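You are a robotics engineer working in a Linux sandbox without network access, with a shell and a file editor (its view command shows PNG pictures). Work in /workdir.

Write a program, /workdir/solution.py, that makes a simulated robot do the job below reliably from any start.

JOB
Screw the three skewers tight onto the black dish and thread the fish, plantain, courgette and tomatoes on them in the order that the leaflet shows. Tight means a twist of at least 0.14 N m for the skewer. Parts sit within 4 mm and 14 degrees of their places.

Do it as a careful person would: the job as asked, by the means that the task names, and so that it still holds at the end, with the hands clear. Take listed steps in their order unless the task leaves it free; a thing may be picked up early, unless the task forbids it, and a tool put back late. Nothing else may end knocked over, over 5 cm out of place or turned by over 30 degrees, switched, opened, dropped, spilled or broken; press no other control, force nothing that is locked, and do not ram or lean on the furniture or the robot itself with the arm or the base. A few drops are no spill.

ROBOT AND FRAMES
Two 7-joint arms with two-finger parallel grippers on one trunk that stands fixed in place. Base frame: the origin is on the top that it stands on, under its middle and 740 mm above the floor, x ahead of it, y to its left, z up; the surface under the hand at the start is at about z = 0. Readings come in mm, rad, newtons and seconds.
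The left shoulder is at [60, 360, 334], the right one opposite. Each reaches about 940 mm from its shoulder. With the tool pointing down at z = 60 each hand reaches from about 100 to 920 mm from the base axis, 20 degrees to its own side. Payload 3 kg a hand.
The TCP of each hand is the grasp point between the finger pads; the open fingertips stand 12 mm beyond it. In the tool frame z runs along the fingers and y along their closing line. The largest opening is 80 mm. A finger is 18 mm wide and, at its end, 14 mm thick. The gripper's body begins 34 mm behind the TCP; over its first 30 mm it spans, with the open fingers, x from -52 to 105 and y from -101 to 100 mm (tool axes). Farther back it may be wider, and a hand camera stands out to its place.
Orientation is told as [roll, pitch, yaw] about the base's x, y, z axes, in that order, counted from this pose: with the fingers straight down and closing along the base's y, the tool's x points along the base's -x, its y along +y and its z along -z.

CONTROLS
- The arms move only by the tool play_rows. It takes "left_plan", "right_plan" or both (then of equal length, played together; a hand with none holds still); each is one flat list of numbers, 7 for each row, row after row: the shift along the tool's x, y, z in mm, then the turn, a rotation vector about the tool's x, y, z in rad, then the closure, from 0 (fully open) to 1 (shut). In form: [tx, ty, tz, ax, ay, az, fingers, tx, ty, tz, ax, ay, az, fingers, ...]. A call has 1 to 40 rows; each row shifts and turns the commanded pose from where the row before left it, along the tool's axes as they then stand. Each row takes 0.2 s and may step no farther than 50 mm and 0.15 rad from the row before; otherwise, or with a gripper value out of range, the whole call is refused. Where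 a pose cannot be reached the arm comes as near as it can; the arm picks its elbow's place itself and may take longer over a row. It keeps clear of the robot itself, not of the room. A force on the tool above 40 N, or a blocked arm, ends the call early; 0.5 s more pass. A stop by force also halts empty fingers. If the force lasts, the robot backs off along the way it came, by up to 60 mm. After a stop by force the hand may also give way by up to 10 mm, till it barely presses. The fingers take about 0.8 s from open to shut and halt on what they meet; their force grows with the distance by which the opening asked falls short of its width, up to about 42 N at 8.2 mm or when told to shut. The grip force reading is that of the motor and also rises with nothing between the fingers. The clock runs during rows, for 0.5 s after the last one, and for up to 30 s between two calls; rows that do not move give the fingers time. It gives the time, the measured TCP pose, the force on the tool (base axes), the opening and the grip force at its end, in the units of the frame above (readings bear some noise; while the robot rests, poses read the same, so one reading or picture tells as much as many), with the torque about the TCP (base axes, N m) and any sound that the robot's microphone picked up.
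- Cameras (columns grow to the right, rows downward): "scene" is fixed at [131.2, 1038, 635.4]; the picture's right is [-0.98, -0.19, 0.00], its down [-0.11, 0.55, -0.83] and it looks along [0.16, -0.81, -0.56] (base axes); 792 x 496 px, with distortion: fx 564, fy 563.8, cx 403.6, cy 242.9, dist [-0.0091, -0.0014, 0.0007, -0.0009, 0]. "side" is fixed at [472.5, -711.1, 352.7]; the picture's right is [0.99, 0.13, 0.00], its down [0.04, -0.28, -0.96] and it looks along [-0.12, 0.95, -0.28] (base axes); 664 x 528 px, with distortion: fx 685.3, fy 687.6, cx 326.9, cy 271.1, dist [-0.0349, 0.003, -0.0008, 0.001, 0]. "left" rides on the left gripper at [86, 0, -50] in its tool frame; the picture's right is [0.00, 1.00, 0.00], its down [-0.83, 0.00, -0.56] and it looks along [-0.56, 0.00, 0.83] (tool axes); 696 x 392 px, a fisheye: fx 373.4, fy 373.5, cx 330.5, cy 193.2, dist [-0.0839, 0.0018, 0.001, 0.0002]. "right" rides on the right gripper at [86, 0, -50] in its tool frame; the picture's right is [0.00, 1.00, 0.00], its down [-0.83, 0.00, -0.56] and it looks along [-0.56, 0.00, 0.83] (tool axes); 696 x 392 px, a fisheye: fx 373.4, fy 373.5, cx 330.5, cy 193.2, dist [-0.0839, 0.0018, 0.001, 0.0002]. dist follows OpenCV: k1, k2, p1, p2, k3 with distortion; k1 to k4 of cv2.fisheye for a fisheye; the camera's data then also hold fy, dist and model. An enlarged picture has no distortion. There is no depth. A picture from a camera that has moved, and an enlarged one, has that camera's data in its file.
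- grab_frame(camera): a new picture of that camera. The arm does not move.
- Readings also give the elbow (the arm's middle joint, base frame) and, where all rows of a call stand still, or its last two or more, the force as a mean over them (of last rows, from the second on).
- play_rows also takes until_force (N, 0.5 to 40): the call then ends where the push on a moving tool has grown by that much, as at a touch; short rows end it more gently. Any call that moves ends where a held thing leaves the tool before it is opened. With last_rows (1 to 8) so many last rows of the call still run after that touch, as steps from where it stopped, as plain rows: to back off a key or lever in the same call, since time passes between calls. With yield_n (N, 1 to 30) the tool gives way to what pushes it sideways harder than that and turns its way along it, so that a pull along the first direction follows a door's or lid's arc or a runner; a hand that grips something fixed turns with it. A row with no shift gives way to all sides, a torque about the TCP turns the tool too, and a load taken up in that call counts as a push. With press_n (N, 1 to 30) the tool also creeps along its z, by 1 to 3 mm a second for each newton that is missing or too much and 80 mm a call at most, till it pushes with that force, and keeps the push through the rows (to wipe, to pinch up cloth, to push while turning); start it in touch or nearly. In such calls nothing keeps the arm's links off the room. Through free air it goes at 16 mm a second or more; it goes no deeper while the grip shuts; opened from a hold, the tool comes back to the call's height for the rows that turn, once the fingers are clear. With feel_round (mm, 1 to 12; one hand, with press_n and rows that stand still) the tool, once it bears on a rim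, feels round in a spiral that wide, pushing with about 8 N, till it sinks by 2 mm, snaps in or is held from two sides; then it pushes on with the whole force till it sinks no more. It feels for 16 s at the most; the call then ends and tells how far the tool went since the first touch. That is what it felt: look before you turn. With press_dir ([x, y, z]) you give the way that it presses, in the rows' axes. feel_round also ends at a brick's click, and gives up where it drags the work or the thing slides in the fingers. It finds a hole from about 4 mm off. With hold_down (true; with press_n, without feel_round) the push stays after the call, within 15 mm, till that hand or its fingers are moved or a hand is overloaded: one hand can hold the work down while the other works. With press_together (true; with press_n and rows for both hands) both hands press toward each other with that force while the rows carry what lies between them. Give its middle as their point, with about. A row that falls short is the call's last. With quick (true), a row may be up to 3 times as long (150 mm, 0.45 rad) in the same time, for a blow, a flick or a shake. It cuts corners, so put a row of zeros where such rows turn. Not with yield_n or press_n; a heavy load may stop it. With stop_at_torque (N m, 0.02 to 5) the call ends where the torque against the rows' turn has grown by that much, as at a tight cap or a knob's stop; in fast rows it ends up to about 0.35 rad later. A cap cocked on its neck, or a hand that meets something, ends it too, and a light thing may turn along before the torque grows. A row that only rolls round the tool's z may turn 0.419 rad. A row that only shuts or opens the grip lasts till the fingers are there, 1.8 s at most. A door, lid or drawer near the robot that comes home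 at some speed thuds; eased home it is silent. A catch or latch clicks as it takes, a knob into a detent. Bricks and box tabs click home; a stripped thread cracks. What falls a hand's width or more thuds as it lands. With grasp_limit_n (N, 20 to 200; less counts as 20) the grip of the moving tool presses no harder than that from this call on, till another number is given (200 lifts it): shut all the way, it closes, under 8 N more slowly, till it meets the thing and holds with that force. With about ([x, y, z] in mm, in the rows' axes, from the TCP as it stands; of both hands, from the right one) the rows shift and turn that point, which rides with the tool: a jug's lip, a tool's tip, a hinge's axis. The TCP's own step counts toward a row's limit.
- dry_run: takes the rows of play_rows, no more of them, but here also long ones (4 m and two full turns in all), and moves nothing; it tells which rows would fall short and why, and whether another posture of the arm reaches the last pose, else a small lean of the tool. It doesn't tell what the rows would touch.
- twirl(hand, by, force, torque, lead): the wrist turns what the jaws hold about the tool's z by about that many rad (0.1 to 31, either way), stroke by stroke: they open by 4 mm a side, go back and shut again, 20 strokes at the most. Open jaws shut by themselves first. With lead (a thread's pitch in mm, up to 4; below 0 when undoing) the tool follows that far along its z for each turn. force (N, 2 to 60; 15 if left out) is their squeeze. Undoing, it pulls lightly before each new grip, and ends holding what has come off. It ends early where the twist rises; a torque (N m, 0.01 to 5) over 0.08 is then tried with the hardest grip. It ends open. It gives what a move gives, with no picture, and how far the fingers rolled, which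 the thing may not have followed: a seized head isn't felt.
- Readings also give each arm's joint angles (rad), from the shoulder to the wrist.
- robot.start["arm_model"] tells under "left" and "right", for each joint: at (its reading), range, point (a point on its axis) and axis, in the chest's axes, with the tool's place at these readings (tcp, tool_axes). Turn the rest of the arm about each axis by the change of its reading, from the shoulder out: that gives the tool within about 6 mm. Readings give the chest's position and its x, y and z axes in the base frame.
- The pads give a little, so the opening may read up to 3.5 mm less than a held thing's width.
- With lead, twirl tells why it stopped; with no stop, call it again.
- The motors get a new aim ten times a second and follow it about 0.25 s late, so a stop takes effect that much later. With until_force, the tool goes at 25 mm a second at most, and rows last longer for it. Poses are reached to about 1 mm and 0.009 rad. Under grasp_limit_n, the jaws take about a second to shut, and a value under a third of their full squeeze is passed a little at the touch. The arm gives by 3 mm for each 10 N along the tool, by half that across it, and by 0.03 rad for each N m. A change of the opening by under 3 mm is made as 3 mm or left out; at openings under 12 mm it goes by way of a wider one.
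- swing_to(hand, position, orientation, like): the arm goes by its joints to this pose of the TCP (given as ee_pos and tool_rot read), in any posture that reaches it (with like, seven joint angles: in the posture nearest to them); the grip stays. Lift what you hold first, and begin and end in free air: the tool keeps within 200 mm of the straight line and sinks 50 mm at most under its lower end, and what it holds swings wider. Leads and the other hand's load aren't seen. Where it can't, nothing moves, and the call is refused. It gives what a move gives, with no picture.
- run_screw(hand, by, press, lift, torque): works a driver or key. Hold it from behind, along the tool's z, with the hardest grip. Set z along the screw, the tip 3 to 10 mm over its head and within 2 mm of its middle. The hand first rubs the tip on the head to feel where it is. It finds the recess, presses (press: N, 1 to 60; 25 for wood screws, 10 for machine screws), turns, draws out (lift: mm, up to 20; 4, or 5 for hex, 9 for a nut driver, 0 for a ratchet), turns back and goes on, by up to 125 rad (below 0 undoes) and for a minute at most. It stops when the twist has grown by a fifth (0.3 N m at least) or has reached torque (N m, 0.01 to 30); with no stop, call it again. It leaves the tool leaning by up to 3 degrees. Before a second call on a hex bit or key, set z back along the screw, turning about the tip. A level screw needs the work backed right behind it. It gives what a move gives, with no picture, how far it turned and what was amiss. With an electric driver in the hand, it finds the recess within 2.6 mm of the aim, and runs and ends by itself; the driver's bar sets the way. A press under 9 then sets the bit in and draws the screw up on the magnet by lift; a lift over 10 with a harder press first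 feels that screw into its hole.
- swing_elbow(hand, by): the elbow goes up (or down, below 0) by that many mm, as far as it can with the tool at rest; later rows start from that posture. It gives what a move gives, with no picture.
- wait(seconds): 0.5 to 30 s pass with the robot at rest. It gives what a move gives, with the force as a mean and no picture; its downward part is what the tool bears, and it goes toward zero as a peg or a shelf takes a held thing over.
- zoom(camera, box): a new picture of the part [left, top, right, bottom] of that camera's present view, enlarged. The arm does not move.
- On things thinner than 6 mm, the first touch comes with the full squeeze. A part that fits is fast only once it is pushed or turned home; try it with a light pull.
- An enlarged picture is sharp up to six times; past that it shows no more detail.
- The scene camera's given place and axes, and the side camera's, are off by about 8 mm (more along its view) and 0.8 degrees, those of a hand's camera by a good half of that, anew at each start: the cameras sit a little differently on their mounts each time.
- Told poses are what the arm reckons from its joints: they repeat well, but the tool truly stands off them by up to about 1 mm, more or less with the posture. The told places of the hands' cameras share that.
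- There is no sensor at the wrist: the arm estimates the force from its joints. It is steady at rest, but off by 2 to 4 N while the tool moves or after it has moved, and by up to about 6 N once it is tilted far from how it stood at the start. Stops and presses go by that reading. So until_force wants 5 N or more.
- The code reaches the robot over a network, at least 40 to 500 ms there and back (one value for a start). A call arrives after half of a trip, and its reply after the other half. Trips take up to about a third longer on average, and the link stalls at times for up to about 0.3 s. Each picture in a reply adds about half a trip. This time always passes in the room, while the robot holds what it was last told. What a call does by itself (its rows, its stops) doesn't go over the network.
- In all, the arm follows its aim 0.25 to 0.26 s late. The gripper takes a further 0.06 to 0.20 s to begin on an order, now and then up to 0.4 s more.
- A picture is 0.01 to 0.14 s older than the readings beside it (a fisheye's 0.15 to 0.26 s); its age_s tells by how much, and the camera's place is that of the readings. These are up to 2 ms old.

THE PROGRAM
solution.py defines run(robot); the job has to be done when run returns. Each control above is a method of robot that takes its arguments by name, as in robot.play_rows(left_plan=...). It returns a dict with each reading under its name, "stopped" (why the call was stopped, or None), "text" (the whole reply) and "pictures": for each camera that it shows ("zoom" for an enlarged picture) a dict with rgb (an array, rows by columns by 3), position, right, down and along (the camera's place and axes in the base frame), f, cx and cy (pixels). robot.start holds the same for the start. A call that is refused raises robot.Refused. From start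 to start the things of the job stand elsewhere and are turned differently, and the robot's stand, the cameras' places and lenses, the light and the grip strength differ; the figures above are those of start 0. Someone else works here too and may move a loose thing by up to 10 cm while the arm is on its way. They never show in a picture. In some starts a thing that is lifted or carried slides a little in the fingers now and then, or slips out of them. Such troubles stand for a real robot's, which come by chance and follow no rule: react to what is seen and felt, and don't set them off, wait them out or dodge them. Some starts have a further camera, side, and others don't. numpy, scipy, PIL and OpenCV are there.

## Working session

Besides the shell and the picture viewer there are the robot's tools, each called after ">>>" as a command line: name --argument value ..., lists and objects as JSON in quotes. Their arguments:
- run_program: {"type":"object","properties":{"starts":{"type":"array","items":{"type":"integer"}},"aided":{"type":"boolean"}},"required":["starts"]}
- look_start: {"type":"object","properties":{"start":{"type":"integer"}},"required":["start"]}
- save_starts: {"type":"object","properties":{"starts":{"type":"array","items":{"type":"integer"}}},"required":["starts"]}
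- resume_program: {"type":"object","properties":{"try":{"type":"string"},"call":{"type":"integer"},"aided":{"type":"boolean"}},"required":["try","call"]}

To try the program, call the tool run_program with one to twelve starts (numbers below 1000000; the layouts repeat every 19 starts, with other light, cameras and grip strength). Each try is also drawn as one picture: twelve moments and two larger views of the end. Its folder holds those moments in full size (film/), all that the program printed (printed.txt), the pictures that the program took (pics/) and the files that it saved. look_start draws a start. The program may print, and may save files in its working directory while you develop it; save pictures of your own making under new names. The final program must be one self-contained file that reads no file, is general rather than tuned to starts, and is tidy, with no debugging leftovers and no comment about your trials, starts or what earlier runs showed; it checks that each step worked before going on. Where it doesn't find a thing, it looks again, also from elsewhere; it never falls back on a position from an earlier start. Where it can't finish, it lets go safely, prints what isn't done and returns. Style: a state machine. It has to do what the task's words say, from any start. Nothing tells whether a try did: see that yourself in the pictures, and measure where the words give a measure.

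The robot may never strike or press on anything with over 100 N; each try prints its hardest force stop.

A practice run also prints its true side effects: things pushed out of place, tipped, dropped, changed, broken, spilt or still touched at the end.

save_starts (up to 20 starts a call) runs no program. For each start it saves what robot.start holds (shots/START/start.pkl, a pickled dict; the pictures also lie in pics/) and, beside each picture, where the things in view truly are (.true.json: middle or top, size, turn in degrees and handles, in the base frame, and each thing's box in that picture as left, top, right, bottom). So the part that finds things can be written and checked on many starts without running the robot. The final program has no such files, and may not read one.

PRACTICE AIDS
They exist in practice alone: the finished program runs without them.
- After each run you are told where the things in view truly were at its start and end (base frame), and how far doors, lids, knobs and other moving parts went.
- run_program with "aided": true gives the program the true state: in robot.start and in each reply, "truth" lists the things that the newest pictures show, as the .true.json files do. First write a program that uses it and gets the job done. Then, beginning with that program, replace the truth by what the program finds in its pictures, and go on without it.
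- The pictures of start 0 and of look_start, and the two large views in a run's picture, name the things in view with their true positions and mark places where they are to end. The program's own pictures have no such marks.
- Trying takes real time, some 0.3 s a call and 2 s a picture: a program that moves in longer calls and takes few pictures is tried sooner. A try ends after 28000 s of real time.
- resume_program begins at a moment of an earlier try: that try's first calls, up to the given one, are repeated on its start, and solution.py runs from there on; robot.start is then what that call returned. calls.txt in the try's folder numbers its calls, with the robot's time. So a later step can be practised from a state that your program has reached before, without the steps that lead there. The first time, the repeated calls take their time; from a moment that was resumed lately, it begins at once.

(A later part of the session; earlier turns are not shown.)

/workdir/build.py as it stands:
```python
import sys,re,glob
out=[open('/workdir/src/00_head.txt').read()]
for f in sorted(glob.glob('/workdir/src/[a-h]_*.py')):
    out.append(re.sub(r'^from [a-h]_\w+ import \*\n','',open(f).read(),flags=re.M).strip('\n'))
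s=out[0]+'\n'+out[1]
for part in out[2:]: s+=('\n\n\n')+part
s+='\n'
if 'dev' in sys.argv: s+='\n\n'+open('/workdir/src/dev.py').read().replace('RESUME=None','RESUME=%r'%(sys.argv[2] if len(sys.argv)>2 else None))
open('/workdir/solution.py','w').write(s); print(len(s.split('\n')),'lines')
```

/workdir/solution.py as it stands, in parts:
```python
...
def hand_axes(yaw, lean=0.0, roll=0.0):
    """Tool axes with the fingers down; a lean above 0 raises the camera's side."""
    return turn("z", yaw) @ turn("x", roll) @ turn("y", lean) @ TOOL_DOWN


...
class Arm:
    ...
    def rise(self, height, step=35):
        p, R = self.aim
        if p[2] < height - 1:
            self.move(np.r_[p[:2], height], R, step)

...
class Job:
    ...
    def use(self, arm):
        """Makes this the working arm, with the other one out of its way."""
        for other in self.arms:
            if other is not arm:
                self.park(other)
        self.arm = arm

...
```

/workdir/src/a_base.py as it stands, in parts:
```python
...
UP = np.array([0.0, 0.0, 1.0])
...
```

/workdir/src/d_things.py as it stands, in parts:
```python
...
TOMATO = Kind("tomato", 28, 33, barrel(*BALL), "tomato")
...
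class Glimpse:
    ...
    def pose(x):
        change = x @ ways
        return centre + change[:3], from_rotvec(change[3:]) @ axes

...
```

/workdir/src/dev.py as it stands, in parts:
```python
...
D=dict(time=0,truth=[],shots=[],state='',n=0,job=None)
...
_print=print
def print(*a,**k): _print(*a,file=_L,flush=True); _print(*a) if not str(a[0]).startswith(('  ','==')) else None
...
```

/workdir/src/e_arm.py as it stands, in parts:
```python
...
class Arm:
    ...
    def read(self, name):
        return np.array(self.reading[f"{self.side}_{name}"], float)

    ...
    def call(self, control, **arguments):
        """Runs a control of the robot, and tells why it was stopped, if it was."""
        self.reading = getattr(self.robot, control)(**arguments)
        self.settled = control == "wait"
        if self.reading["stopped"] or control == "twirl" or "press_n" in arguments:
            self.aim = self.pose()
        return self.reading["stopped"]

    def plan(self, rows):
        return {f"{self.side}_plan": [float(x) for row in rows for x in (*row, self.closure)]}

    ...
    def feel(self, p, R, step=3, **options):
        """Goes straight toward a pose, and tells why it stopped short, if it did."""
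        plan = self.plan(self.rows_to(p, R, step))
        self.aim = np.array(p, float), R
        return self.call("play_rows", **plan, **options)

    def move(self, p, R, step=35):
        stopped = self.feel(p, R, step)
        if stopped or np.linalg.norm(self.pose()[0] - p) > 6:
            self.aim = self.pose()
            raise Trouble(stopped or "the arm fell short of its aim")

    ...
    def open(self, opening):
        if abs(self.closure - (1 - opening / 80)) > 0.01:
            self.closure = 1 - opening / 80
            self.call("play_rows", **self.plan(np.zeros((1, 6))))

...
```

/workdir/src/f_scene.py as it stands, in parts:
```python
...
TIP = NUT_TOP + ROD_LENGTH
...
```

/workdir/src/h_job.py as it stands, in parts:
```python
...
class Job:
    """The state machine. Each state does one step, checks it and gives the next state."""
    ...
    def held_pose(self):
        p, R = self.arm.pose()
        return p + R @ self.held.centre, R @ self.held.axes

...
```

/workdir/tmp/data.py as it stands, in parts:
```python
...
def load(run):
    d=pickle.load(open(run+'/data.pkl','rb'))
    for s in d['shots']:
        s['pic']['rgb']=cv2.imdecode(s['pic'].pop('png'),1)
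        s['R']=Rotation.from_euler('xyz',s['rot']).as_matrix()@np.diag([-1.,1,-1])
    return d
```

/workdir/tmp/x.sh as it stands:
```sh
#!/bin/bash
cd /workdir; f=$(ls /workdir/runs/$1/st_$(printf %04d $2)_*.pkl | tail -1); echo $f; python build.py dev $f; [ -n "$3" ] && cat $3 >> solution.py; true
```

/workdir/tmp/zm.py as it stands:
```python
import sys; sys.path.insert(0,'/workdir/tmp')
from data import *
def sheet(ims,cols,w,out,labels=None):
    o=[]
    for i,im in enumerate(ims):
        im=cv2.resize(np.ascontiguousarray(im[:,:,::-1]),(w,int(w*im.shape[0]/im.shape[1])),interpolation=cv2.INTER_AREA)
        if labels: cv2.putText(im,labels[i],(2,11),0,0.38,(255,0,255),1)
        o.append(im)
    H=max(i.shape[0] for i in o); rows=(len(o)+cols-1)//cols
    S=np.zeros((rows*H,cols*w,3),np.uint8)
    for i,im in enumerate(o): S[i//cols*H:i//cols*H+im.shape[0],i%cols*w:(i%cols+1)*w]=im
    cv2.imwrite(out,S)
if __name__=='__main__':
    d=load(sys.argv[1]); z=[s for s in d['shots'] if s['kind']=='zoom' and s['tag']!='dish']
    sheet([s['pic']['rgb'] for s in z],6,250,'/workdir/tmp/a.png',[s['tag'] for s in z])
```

```bash
cd /workdir; export OMP_NUM_THREADS=1; python tmp/sh.py 2 696 017_start21:572-590:frame 017_start21:409-417:frame 017_start0:align:frame | tail -3; python - <<'E'
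from PIL import Image
im=Image.open('/workdir/tmp/a.png'); print(im.size); im.crop((0,0,im.size[0],min(im.size[1],1600))).save('/workdir/tmp/a.png')
E
```

```text
(1392, 7056)
```

View /workdir/tmp/a.png

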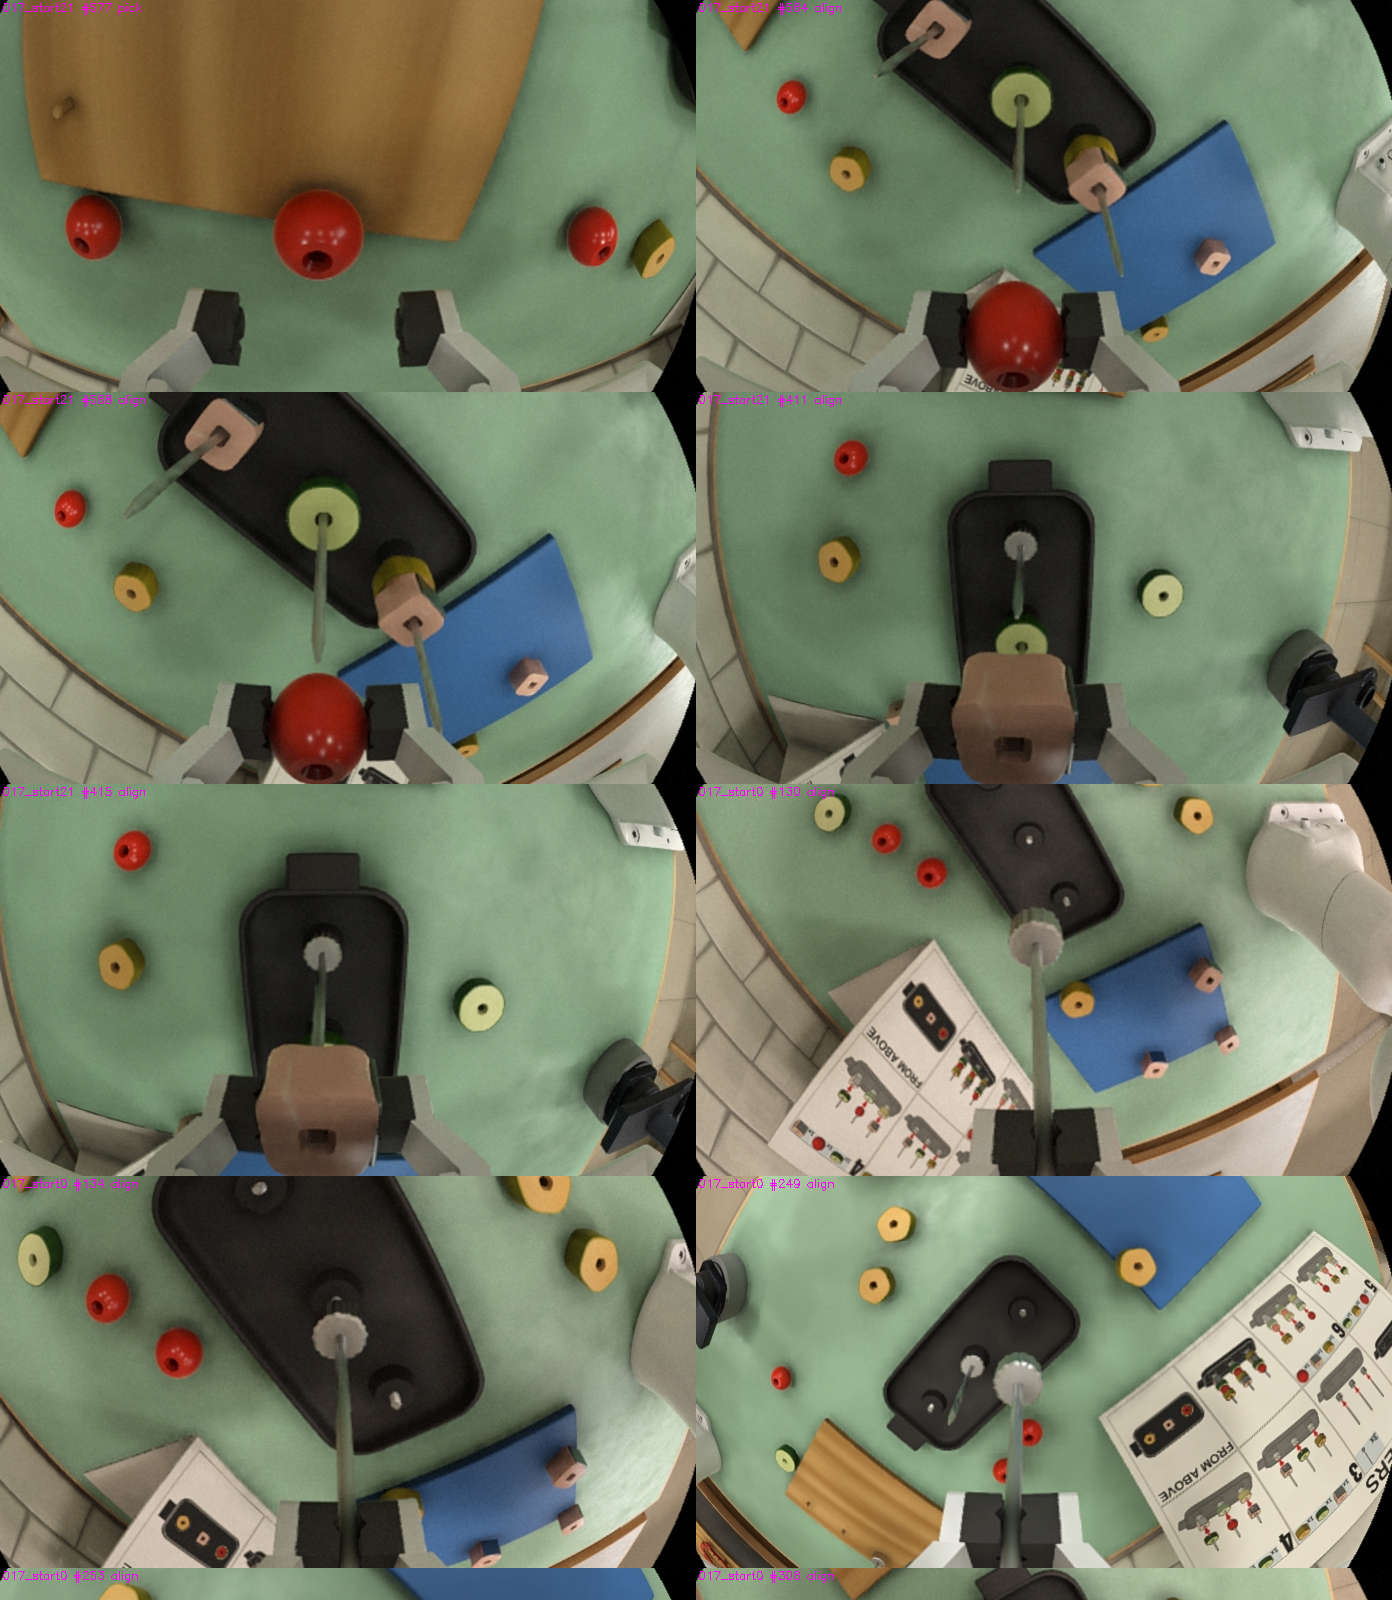

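```bash
cd /workdir; cat > tmp/e2.py <<'E'
def thread(s):
    arm=s.arm; d=s.descent; k=s.held.kind
    def depth(): return TIP-(s.held_pose()[0][2]-k.height/2)
    def tr():
        D['robot'].grab_frame(camera='scene'); _print([(t['centre'],t['yaw'],t['tilt']) for t in D['truth'] if np.linalg.norm(np.array(t['centre'][:2])-d.p[:2])<30],arm.pose()[0])
    tr(); top=d.ready-9*UP
    for off in ((6,0),(-6,0),(0,6),(0,-6)):
        o=np.r_[off,0]; arm.aim=arm.pose()[0],arm.aim[1]; arm.feel(top+o,d.R,10)
        st=arm.feel(top+o-16*UP,d.R,0.8,until_force=5)
        _print(off,'d %.1f'%depth(),(arm.pose()[0]-d.p)[:2].round(1),'F',arm.read('force'),arm.read('opening'),(st or '')[11:300])
        arm.feel(np.r_[arm.aim[0][:2],top[2]],arm.aim[1],10)
        tr()
Job.thread=thread; Job.recover=Job.report
E
tmp/x.sh 017_start21 590 tmp/e2.py
```

```text
/workdir/runs/017_start21/st_0590_thread.pkl
1607 lines
```

>>> resume_program --try "017_start21" --call 590 --aided true

```text
start 21: the program ran to its end; ended at 1203 s after 17 calls; force stops 0; side effects: grill tomato0 broken; grill tomato0 is still touched; picture: runs/020_start21/film.png
truly, at the start (base frame, mm): skewer dish middle [355.0, -92.0, 15.0], turned -89.0 degrees; plantain slice middle [459.0, 296.0, 11.0], turned 58.0 degrees; fish chunk middle [329.0, 205.0, 25.0], turned -153.0 degrees; courgette slice middle [427.0, -544.0, 9.0], turned 116.0 degrees; cherry tomato middle [487.0, -375.0, 26.0], turned 80.0 degrees; courgette slice middle [186.0, -401.0, 9.0], turned -113.0 degrees; cherry tomato middle [498.0, -488.0, 14.0], turned -172.0 degrees; plantain slice middle [526.0, -137.0, 11.0], turned 52.0 degrees; fish chunk middle [481.0, 37.0, 17.0], turned 20.0 degrees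; fish chunk middle [456.0, -81.0, 13.0], turned 154.0 degrees; courgette slice middle [227.0, -103.0, 9.0], turned 160.0 degrees; cherry tomato middle [503.0, -230.0, 14.0], turned 117.0 degrees; plantain slice middle [228.0, -18.0, 11.0], turned -52.0 degrees; skewer middle [285.0, -455.0, 85.0], turned -99.0 degrees; skewer middle [359.0, -467.0, 85.0], turned -99.0 degrees; skewer middle [433.0, -479.0, 85.0], turned -99.0 degrees
truly, at the end (base frame, mm): skewer dish middle [353.0, -87.0, 15.0], turned -90.0 degrees; plantain slice middle [459.0, 296.0, 11.0], turned 58.0 degrees; fish chunk middle [329.0, 205.0, 25.0], turned -153.0 degrees; courgette slice middle [353.0, -74.0, 45.0], turned -109.0 degrees; cherry tomato middle [353.0, -79.0, 180.0], turned 124.0 degrees; courgette slice middle [186.0, -401.0, 9.0], turned -113.0 degrees; cherry tomato middle [498.0, -488.0, 14.0], turned -172.0 degrees; plantain slice middle [526.0, -137.0, 11.0], turned 52.0 degrees; fish chunk middle [352.0, -1.0, 70.0], turned -86.0 degrees; fish chunk middle [354.0, -149.0, 49.0], turned -90.0 degrees; courgette slice middle [227.0, -103.0, 9.0], turned 160.0 degrees; cherry tomato middle [503.0, -230.0, 14.0], turned 117.0 degrees; plantain slice middle [352.0, 1.0, 47.0], turned -77.0 degrees; skewer middle [353.0, -150.0, 91.0], turned -70.0 degrees; skewer middle [352.0, 0.0, 91.0], turned -37.0 degrees; skewer middle [353.0, -75.0, 91.0], turned -21.0 degrees
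[([353.0, -87.0, 15.0], -90.0, 0), ([353.0, -74.0, 45.0], -109.0, 0), ([354.0, -73.0, 189.0], 124.0, 0), ([353.0, -75.0, 91.0], -21.0, 0)] [352.1 -75.6 190.9]
(6, 0) d 0.3 [6.5 0.7] F [-1.6 -0.2  0.4] 27.4 row 8 (right hand): the force on the tool changed by as much as was asked; the commanded pose now lies on the row's line, as far along as the tool got
[([353.0, -87.0, 15.0], -90.0, 0), ([353.0, -74.0, 45.0], -109.0, 0), ([360.0, -73.0, 180.0], 124.0, 2), ([353.0, -75.0, 91.0], -21.0, 0)] [358.8 -74.4 181.8]
(-6, 0) d -0.0 [-6.4  0. ] F [-3.6  0.5  0.6] 27.4 row 8 (right hand): the force on the tool changed by as much as was asked; the commanded pose now lies on the row's line, as far along as the tool got
[([353.0, -87.0, 15.0], -90.0, 0), ([353.0, -74.0, 45.0], -109.0, 0), ([347.0, -74.0, 181.0], 124.0, 1), ([353.0, -75.0, 91.0], -21.0, 0)] [345.7 -75.4 182.2]
(0, 6) d 0.6 [0.6 6.7] F [-1.9  0.  -0.6] 27.4 row 8 (right hand): the force on the tool changed by as much as was asked; the commanded pose now lies on the row's line, as far along as the tool got
[([353.0, -87.0, 15.0], -90.0, 0), ([353.0, -74.0, 45.0], -109.0, 0), ([354.0, -67.0, 180.0], 124.0, 2), ([353.0, -75.0, 91.0], -21.0, 0)] [352.8 -68.7 182. ]
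(0, -6) d 0.1 [-0.6 -5.8] F [ 0.4  1.  -0.9] 27.4 row 8 (right hand): the force on the tool changed by as much as was asked; the commanded pose now lies on the row's line, as far along as the tool got
[([353.0, -87.0, 15.0], -90.0, 0), ([353.0, -74.0, 45.0], -109.0, 0), ([353.0, -79.0, 180.0], 124.0, 2), ([353.0, -75.0, 91.0], -21.0, 0)] [351.7 -80.8 181.8]
```

```bash
cd /workdir; cat > tmp/e3.py <<'E'
def thread(s):
    arm=s.arm; arm.call('wait',seconds=1); _print(arm.reading['text'])
Job.thread=thread; Job.recover=Job.report
E
tmp/x.sh 017_start21 590 tmp/e3.py; tmp/lg 020_start21 0 1000
```

```text
/workdir/runs/017_start21/st_0590_thread.pkl
1607 lines
 #593 {'uf': 5} [358.8, -74.4, 178.7] F [-1.6, -0.2, 0.4] Tz 0.11 op 27.4 16.0 TOUCH8
 #597 {'uf': 5} [345.9, -75.1, 179.0] F [-3.6, 0.5, 0.6] Tz 0.07 op 27.4 16.0 TOUCH8
 #601 {'uf': 5} [352.9, -68.4, 178.4] F [-1.9, 0.0, -0.6] Tz 0.14 op 27.4 16.0 TOUCH8
 #605 {'uf': 5} [351.7, -80.9, 178.9] F [0.4, 1.0, -0.9] Tz 0.15 op 27.4 15.6 TOUCH8
```

>>> resume_program --try "017_start21" --call 590

```text
start 21: the program ran to its end; ended at 1188 s after 1 calls; force stops 0; side effects: grill tomato0 broken; grill tomato0 is still touched; picture: runs/021_start21/film.png
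truly, at the start (base frame, mm): skewer dish middle [355.0, -92.0, 15.0], turned -89.0 degrees; plantain slice middle [459.0, 296.0, 11.0], turned 58.0 degrees; fish chunk middle [329.0, 205.0, 25.0], turned -153.0 degrees; courgette slice middle [427.0, -544.0, 9.0], turned 116.0 degrees; cherry tomato middle [487.0, -375.0, 26.0], turned 80.0 degrees; courgette slice middle [186.0, -401.0, 9.0], turned -113.0 degrees; cherry tomato middle [498.0, -488.0, 14.0], turned -172.0 degrees; plantain slice middle [526.0, -137.0, 11.0], turned 52.0 degrees; fish chunk middle [481.0, 37.0, 17.0], turned 20.0 degrees; fish chunk middle [456.0, -81.0, 13.0], turned 154.0 degrees; courgette slice middle [227.0, -103.0, 9.0], turned 160.0 degrees; cherry tomato middle [503.0, -230.0, 14.0], turned 117.0 degrees; plantain slice middle [228.0, -18.0, 11.0], turned -52.0 degrees; skewer middle [285.0, -455.0, 85.0], turned -99.0 degrees; skewer middle [359.0, -467.0, 85.0], turned -99.0 degrees; skewer middle [433.0, -479.0, 85.0], turned -99.0 degrees
truly, at the end (base frame, mm): skewer dish middle [353.0, -87.0, 15.0], turned -90.0 degrees; plantain slice middle [459.0, 296.0, 11.0], turned 58.0 degrees; fish chunk middle [329.0, 205.0, 25.0], turned -153.0 degrees; courgette slice middle [353.0, -74.0, 45.0], turned -109.0 degrees; cherry tomato middle [354.0, -74.0, 189.0], turned 124.0 degrees; courgette slice middle [186.0, -401.0, 9.0], turned -113.0 degrees; cherry tomato middle [498.0, -488.0, 14.0], turned -172.0 degrees; plantain slice middle [526.0, -137.0, 11.0], turned 52.0 degrees; fish chunk middle [352.0, -1.0, 70.0], turned -86.0 degrees; fish chunk middle [354.0, -149.0, 49.0], turned -90.0 degrees; courgette slice middle [227.0, -103.0, 9.0], turned 160.0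 degrees; cherry tomato middle [503.0, -230.0, 14.0], turned 117.0 degrees; plantain slice middle [352.0, 1.0, 47.0], turned -77.0 degrees; skewer middle [353.0, -150.0, 91.0], turned -70.0 degrees; skewer middle [352.0, 0.0, 91.0], turned -37.0 degrees; skewer middle [353.0, -75.0, 91.0], turned -21.0 degrees
time: 1187.7
left_ee_pos: [150.5, 740.0, 429.8]
left_tool_rot: [0.002, 0.199, 1.297]
left_force: [1.1, -0.1, 0.4]
left_mean force: [1.15, -0.13, 0.35]
left_ft_torque: [0.07, 0.16, -0.09]
left_opening: 39.6
left_gripper_force: 0.1
left_joint angles: [-1.278, -0.401, -0.045, 2.203, -0.024, 1.541, -0.019]
left_elbow: [43.1, 315.0, 657.0]
right_ee_pos: [352.6, -74.9, 191.0]
right_tool_rot: [0.001, 0.0, 0.796]
right_force: [-1.1, 0.9, -1.6]
right_mean force: [-1.08, 0.93, -1.59]
right_ft_torque: [-0.15, -0.3, 0.15]
right_opening: 27.4
right_gripper_force: 16.4
right_joint angles: [0.754, -0.171, 0.019, 2.683, 0.009, 0.63, -0.03]
right_elbow: [79.1, -339.9, 659.0]
chest position: [0.0, -0.2, 334.0]
chest axes: [[1.0, 0.0, 0.0], [0.0, 1.0, 0.0], [0.0, 0.0, 1.0]]
```

```bash
cd /workdir; cat > tmp/e3.py <<'E'
def pick(s):
    arm=s.arm; arm.call('wait',seconds=0.5); arm.aim=arm.pose(); _print(arm.pose()[0])
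    def tr():
        D['robot'].grab_frame(camera='right'); _print([t for t in D['truth'] if np.linalg.norm(np.array(t['centre'][:2])-arm.pose()[0][:2])<20])
    tr()
    for w in (34,33,32.5,32,31.5,31):
        arm.open(46); arm.closure=1-w/80; arm.call('play_rows',**arm.plan(np.zeros((3,6))))
        a=arm.read('opening'),arm.read('gripper_force'); arm.call('wait',seconds=2)
        _print(w,*a,arm.read('opening'),arm.read('gripper_force'))
    p,R=arm.aim; arm.move(p+60*UP,R); tr(); arm.move(p,R); arm.open(46); arm.move(p+60*UP,R)
Job.pick=pick; Job.recover=Job.report
E
tmp/x.sh 017_start21 572 tmp/e3.py
```

```text
/workdir/runs/017_start21/st_0572_pick.pkl
1607 lines
```

>>> resume_program --try "017_start21" --call 578 --aided true

```text
start 21: the program ran to its end; ended at 1210 s after 25 calls; force stops 0; side effects: none; picture: runs/022_start21/film.png
truly, at the start (base frame, mm): skewer dish middle [355.0, -92.0, 15.0], turned -89.0 degrees; plantain slice middle [459.0, 296.0, 11.0], turned 58.0 degrees; fish chunk middle [329.0, 205.0, 25.0], turned -153.0 degrees; courgette slice middle [427.0, -544.0, 9.0], turned 116.0 degrees; cherry tomato middle [487.0, -375.0, 26.0], turned 80.0 degrees; courgette slice middle [186.0, -401.0, 9.0], turned -113.0 degrees; cherry tomato middle [498.0, -488.0, 14.0], turned -172.0 degrees; plantain slice middle [526.0, -137.0, 11.0], turned 52.0 degrees; fish chunk middle [481.0, 37.0, 17.0], turned 20.0 degrees; fish chunk middle [456.0, -81.0, 13.0], turned 154.0 degrees; courgette slice middle [227.0, -103.0, 9.0], turned 160.0 degrees; cherry tomato middle [503.0, -230.0, 14.0], turned 117.0 degrees; plantain slice middle [228.0, -18.0, 11.0], turned -52.0 degrees; skewer middle [285.0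, -455.0, 85.0], turned -99.0 degrees; skewer middle [359.0, -467.0, 85.0], turned -99.0 degrees; skewer middle [433.0, -479.0, 85.0], turned -99.0 degrees
truly, at the end (base frame, mm): skewer dish middle [353.0, -87.0, 15.0], turned -90.0 degrees; plantain slice middle [459.0, 296.0, 11.0], turned 58.0 degrees; fish chunk middle [329.0, 205.0, 25.0], turned -153.0 degrees; courgette slice middle [353.0, -74.0, 45.0], turned -109.0 degrees; cherry tomato middle [487.0, -374.0, 26.0], turned 79.0 degrees; courgette slice middle [186.0, -401.0, 9.0], turned -113.0 degrees; cherry tomato middle [498.0, -488.0, 14.0], turned -172.0 degrees; plantain slice middle [526.0, -137.0, 11.0], turned 52.0 degrees; fish chunk middle [352.0, -1.0, 70.0], turned -86.0 degrees; fish chunk middle [354.0, -149.0, 49.0], turned -90.0 degrees; courgette slice middle [227.0, -103.0, 9.0], turned 160.0 degrees; cherry tomato middle [503.0, -230.0, 14.0], turned 117.0 degrees; plantain slice middle [352.0, 1.0, 47.0], turned -77.0 degrees; skewer middle [353.0, -150.0, 91.0], turned -70.0 degrees; skewer middle [352.0, 0.0, 91.0], turned -37.0 degrees; skewer middle [353.0, -75.0, 91.0], turned -21.0 degrees
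[ 484.7 -374.2   28. ]
[{'name': 'cherry tomato', 'centre': [486.0, -375.0, 26.0], 'size': [34.0, 34.0, 28.0], 'yaw': 80.0, 'tilt': 0, 'foot_top_z': [12.0, 40.0]}]
34 34.1 0.2 34.1 0.0
33 33.4 1.8 33.4 1.4
32.5 32.9 1.1 32.9 1.6
32 28.8 15.9 32.2 0.0
31.5 31.9 0.0 31.9 0.0
31 31.2 1.0 31.2 0.8
[{'name': 'cherry tomato', 'centre': [486.0, -374.0, 86.0], 'size': [34.0, 34.0, 28.0], 'yaw': 79.0, 'tilt': 0, 'foot_top_z': [72.0, 100.0]}]
```

```bash
cd /workdir; cat > tmp/e3.py <<'E'
def pick(s):
    arm=s.arm; arm.call('wait',seconds=0.5); arm.aim=arm.pose(); _print(arm.pose()[0])
    def rd(): return '%.1f/%.1f'%(arm.read('opening'),arm.read('gripper_force'))
    for w in (32,32,30.5,30,30,29.5,29.5):
        arm.open(46); arm.closure=1-w/80; o=[]
        for i in range(3): arm.call('play_rows',**arm.plan(np.zeros((1,6)))); o.append(rd())
        arm.call('wait',seconds=10)
        _print(w,*o,rd())
    p,R=arm.aim; arm.move(p+200*UP,R); arm.move(p,R); _print(rd()); arm.open(46); arm.move(p+60*UP,R)
Job.pick=pick; Job.recover=Job.report
E
tmp/x.sh 017_start21 572 tmp/e3.py
```

```text
/workdir/runs/017_start21/st_0572_pick.pkl
1607 lines
```

>>> resume_program --try "017_start21" --call 578

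```text
start 21: the program ran to its end; ended at 1283 s after 40 calls; force stops 0; side effects: grill tomato0 broken; picture: runs/023_start21/film.png
truly, at the start (base frame, mm): skewer dish middle [355.0, -92.0, 15.0], turned -89.0 degrees; plantain slice middle [459.0, 296.0, 11.0], turned 58.0 degrees; fish chunk middle [329.0, 205.0, 25.0], turned -153.0 degrees; courgette slice middle [427.0, -544.0, 9.0], turned 116.0 degrees; cherry tomato middle [487.0, -375.0, 26.0], turned 80.0 degrees; courgette slice middle [186.0, -401.0, 9.0], turned -113.0 degrees; cherry tomato middle [498.0, -488.0, 14.0], turned -172.0 degrees; plantain slice middle [526.0, -137.0, 11.0], turned 52.0 degrees; fish chunk middle [481.0, 37.0, 17.0], turned 20.0 degrees; fish chunk middle [456.0, -81.0, 13.0], turned 154.0 degrees; courgette slice middle [227.0, -103.0, 9.0], turned 160.0 degrees; cherry tomato middle [503.0, -230.0, 14.0], turned 117.0 degrees; plantain slice middle [228.0, -18.0, 11.0], turned -52.0 degrees; skewer middle [285.0, -455.0, 85.0], turned -99.0 degrees; skewer middle [359.0, -467.0, 85.0], turned -99.0 degrees; skewer middle [433.0, -479.0, 85.0], turned -99.0 degrees
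truly, at the end (base frame, mm): skewer dish middle [353.0, -87.0, 15.0], turned -90.0 degrees; plantain slice middle [459.0, 296.0, 11.0], turned 58.0 degrees; fish chunk middle [329.0, 205.0, 25.0], turned -153.0 degrees; courgette slice middle [353.0, -74.0, 45.0], turned -109.0 degrees; cherry tomato middle [487.0, -374.0, 26.0], turned 77.0 degrees; courgette slice middle [186.0, -401.0, 9.0], turned -113.0 degrees; cherry tomato middle [498.0, -488.0, 14.0], turned -172.0 degrees; plantain slice middle [526.0, -137.0, 11.0], turned 52.0 degrees; fish chunk middle [352.0, -1.0, 70.0], turned -86.0 degrees; fish chunk middle [354.0, -149.0, 49.0], turned -90.0 degrees; courgette slice middle [227.0, -103.0, 9.0], turned 160.0 degrees; cherry tomato middle [503.0, -230.0, 14.0], turned 117.0 degrees; plantain slice middle [352.0, 1.0, 47.0], turned -77.0 degrees; skewer middle [353.0, -150.0, 91.0], turned -70.0 degrees; skewer middle [352.0, 0.0, 91.0], turned -37.0 degrees; skewer middle [353.0, -75.0, 91.0], turned -21.0 degrees
[ 484.7 -374.2   28. ]
32 32.4/1.8 32.4/2.3 32.4/2.2 32.4/1.9
32 28.8/15.5 32.2/0.1 32.2/0.1 32.2/0.0
30.5 30.0/4.4 30.0/4.2 30.0/4.5 30.0/4.3
30 27.4/16.8 27.1/16.4 27.1/16.5 27.1/16.9
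30 30.2/0.1 30.2/0.1 30.2/0.0 30.2/0.0
29.5 29.8/1.3 29.8/1.6 29.8/1.6 29.8/1.9
29.5 28.8/3.5 28.8/3.9 28.8/3.5 28.8/4.0
28.8/4.2
```

```bash
cd /workdir
python - <<'E'
import json,glob,collections
c=collections.Counter()
for f in glob.glob('/workdir/shots/*/pics/*scene.true.json'):
    T=json.load(open(f)); T=T['things'] if isinstance(T,dict) else T
    for t in T:
        if t.get('tilt',0)==0: c[t['name'],tuple(t['size'])]+=1
for k in sorted(c): print(k,c[k])
E
cat > tmp/e3.py <<'E'
def pick(s):
    arm=s.arm; arm.call('wait',seconds=0.5); arm.aim=arm.pose(); p,R=arm.aim
    def rd(): return '%.1f/%.1f'%(arm.read('opening'),arm.read('gripper_force'))
    def go(w,a=46):
        arm.open(a); arm.closure=1-w/80; o=[]
        for i in range(2): arm.call('play_rows',**arm.plan(np.zeros((1,6)))); o.append(rd())
        return ' '.join(o)
    arm.move(p+60*UP,R)
    _print('air',[go(33) for i in range(6)])
    _print('air',[go(33,37) for i in range(4)])
    arm.open(46); arm.move(p,R)
    for w in (33.5,33,32.5): _print(w,[go(w) for i in range(5)]); _print(w,[go(w,37) for i in range(5)])
    arm.open(46); arm.move(p+60*UP,R)
Job.pick=pick; Job.recover=Job.report
E
tmp/x.sh 017_start21 572 tmp/e3.py
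```

```text
('cherry tomato', (34.0, 34.0, 28.0)) 57
('courgette slice', (44.0, 44.0, 17.0)) 56
('fish chunk', (34.0, 34.0, 25.0)) 51
('plantain slice', (41.0, 41.0, 21.0)) 50
('skewer', (25.0, 25.0, 145.0)) 60
('skewer board', (210.0, 240.0, 23.0)) 1
('skewer dish', (259.0, 120.0, 29.0)) 20
/workdir/runs/017_start21/st_0572_pick.pkl
1607 lines
```

>>> resume_program --try "017_start21" --call 578

```text
start 21: the program ran to its end; ended at 1303 s after 125 calls; force stops 0; side effects: none; picture: runs/024_start21/film.png
truly, at the start (base frame, mm): skewer dish middle [355.0, -92.0, 15.0], turned -89.0 degrees; plantain slice middle [459.0, 296.0, 11.0], turned 58.0 degrees; fish chunk middle [329.0, 205.0, 25.0], turned -153.0 degrees; courgette slice middle [427.0, -544.0, 9.0], turned 116.0 degrees; cherry tomato middle [487.0, -375.0, 26.0], turned 80.0 degrees; courgette slice middle [186.0, -401.0, 9.0], turned -113.0 degrees; cherry tomato middle [498.0, -488.0, 14.0], turned -172.0 degrees; plantain slice middle [526.0, -137.0, 11.0], turned 52.0 degrees; fish chunk middle [481.0, 37.0, 17.0], turned 20.0 degrees; fish chunk middle [456.0, -81.0, 13.0], turned 154.0 degrees; courgette slice middle [227.0, -103.0, 9.0], turned 160.0 degrees; cherry tomato middle [503.0, -230.0, 14.0], turned 117.0 degrees; plantain slice middle [228.0, -18.0, 11.0], turned -52.0 degrees; skewer middle [285.0, -455.0, 85.0], turned -99.0 degrees; skewer middle [359.0, -467.0, 85.0], turned -99.0 degrees; skewer middle [433.0, -479.0, 85.0], turned -99.0 degrees
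truly, at the end (base frame, mm): skewer dish middle [353.0, -87.0, 15.0], turned -90.0 degrees; plantain slice middle [459.0, 296.0, 11.0], turned 58.0 degrees; fish chunk middle [329.0, 205.0, 25.0], turned -153.0 degrees; courgette slice middle [353.0, -74.0, 45.0], turned -109.0 degrees; cherry tomato middle [487.0, -375.0, 26.0], turned 77.0 degrees; courgette slice middle [186.0, -401.0, 9.0], turned -113.0 degrees; cherry tomato middle [498.0, -488.0, 14.0], turned -172.0 degrees; plantain slice middle [526.0, -137.0, 11.0], turned 52.0 degrees; fish chunk middle [352.0, -1.0, 70.0], turned -86.0 degrees; fish chunk middle [354.0, -149.0, 49.0], turned -90.0 degrees; courgette slice middle [227.0, -103.0, 9.0], turned 160.0 degrees; cherry tomato middle [503.0, -230.0, 14.0], turned 117.0 degrees; plantain slice middle [352.0, 1.0, 47.0], turned -77.0 degrees; skewer middle [353.0, -150.0, 91.0], turned -70.0 degrees; skewer middle [352.0, 0.0, 91.0], turned -37.0 degrees; skewer middle [353.0, -75.0, 91.0], turned -21.0 degrees
air ['32.9/0.0 32.9/0.0', '32.9/0.1 32.9/0.0', '32.9/0.1 32.9/0.0', '32.6/0.1 32.6/0.0', '33.1/0.1 33.1/0.1', '33.1/0.0 33.1/0.0']
air ['33.1/0.2 33.1/0.1', '33.1/0.0 33.1/0.0', '33.1/0.0 33.1/0.0', '33.1/0.1 33.1/0.1']
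33.5 ['33.4/0.2 33.4/0.2', '34.1/0.1 34.1/0.1', '34.1/0.1 34.1/0.1', '33.6/0.1 33.6/0.1', '33.6/0.0 33.6/0.1']
33.5 ['33.6/0.1 33.6/0.0', '33.6/0.1 33.6/0.0', '33.6/0.1 33.6/0.1', '33.6/0.1 33.6/0.0', '33.6/0.0 33.6/0.0']
33 ['33.4/1.2 33.4/1.4', '33.4/0.1 33.4/0.5', '33.4/0.0 33.4/0.1', '33.4/1.3 33.4/1.0', '33.4/0.1 33.4/0.2']
33 ['33.4/0.1 33.4/0.1', '33.4/0.1 33.4/0.0', '33.4/0.1 33.4/0.0', '33.4/0.1 33.4/0.0', '33.4/0.1 33.4/0.1']
32.5 ['31.7/4.2 31.7/4.4', '31.7/4.2 31.7/4.0', '31.9/4.7 31.7/3.7', '31.7/4.4 31.7/4.3', '31.7/4.1 31.7/3.7']
32.5 ['31.7/3.8 31.7/3.6', '31.7/3.9 31.7/3.3', '31.7/3.9 31.7/4.0', '33.1/1.2 33.1/0.5', '31.7/3.8 31.7/3.7']
```

```bash
cd /workdir; cat > tmp/e4.py <<'E'
def start(s):
    for a in s.arms: p,R=a.aim; a.feel(np.r_[p[:2],max(p[2],400)],R,35)
    D['robot'].grab_frame(camera='scene'); T=list(D['truth'])
    def goto(name):
        best=[]
        for t in T:
            if name in t['name'] and t['tilt']<3:
                c=np.array(t['centre'],float); room=min(np.linalg.norm(np.array(u['centre'][:2])-c[:2])-(110 if 'dish' in u['name'] else 70 if u['name']=='skewer' else 0) for u in T if u is not t and u['size'][0]<300 and 'board' not in u['name'])
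                for a in s.arms:
                    r=np.linalg.norm((c-a.joints.shoulder)[:2])
                    if 350<r<740 and c[0]<540: best.append((room,a.side,c,np.radians((t['yaw']+45)%90-45) if name=='fish' else 0))
        if not best: return None
        room,side,c,yaw=max(best,key=lambda b:b[0]); a=s.arms[side=='right']; s.use(a); R=hand_axes(yaw)
        a.open(60); s.go(np.r_[c[:2],250],R); a.move(c+[0,0,50],R); a.feel(c+[0,0,3+3*(name=='courgette')],R,10); return a
    def rd(): return '%.1f/%.1f'%(arm.read('opening'),arm.read('gripper_force'))
    def ask(w): arm.closure=1-w/80; arm.call('play_rows',**arm.plan(np.zeros((1,6)))); return rd()
    arm=goto('tomato')
    if arm:
        for seq in [(33,),(32.7,),(32.5,),(34.2,33.5),(34.2,33.2),(34.2,32.7),(33.6,33),(33.6,32.6),(33.2,32.5),(35,32.5)]:
            o=[]
            for i in range(2): ask(40); o.append(' '.join(ask(w) for w in seq))
            _print(seq,o)
        ask(50); arm.rise(250); ask(0); ask(0); _print('full',rd())
Job.start=start; Job.recover=Job.report
E
python build.py dev; cat tmp/e4.py >> solution.py
```

```text
1607 lines
```

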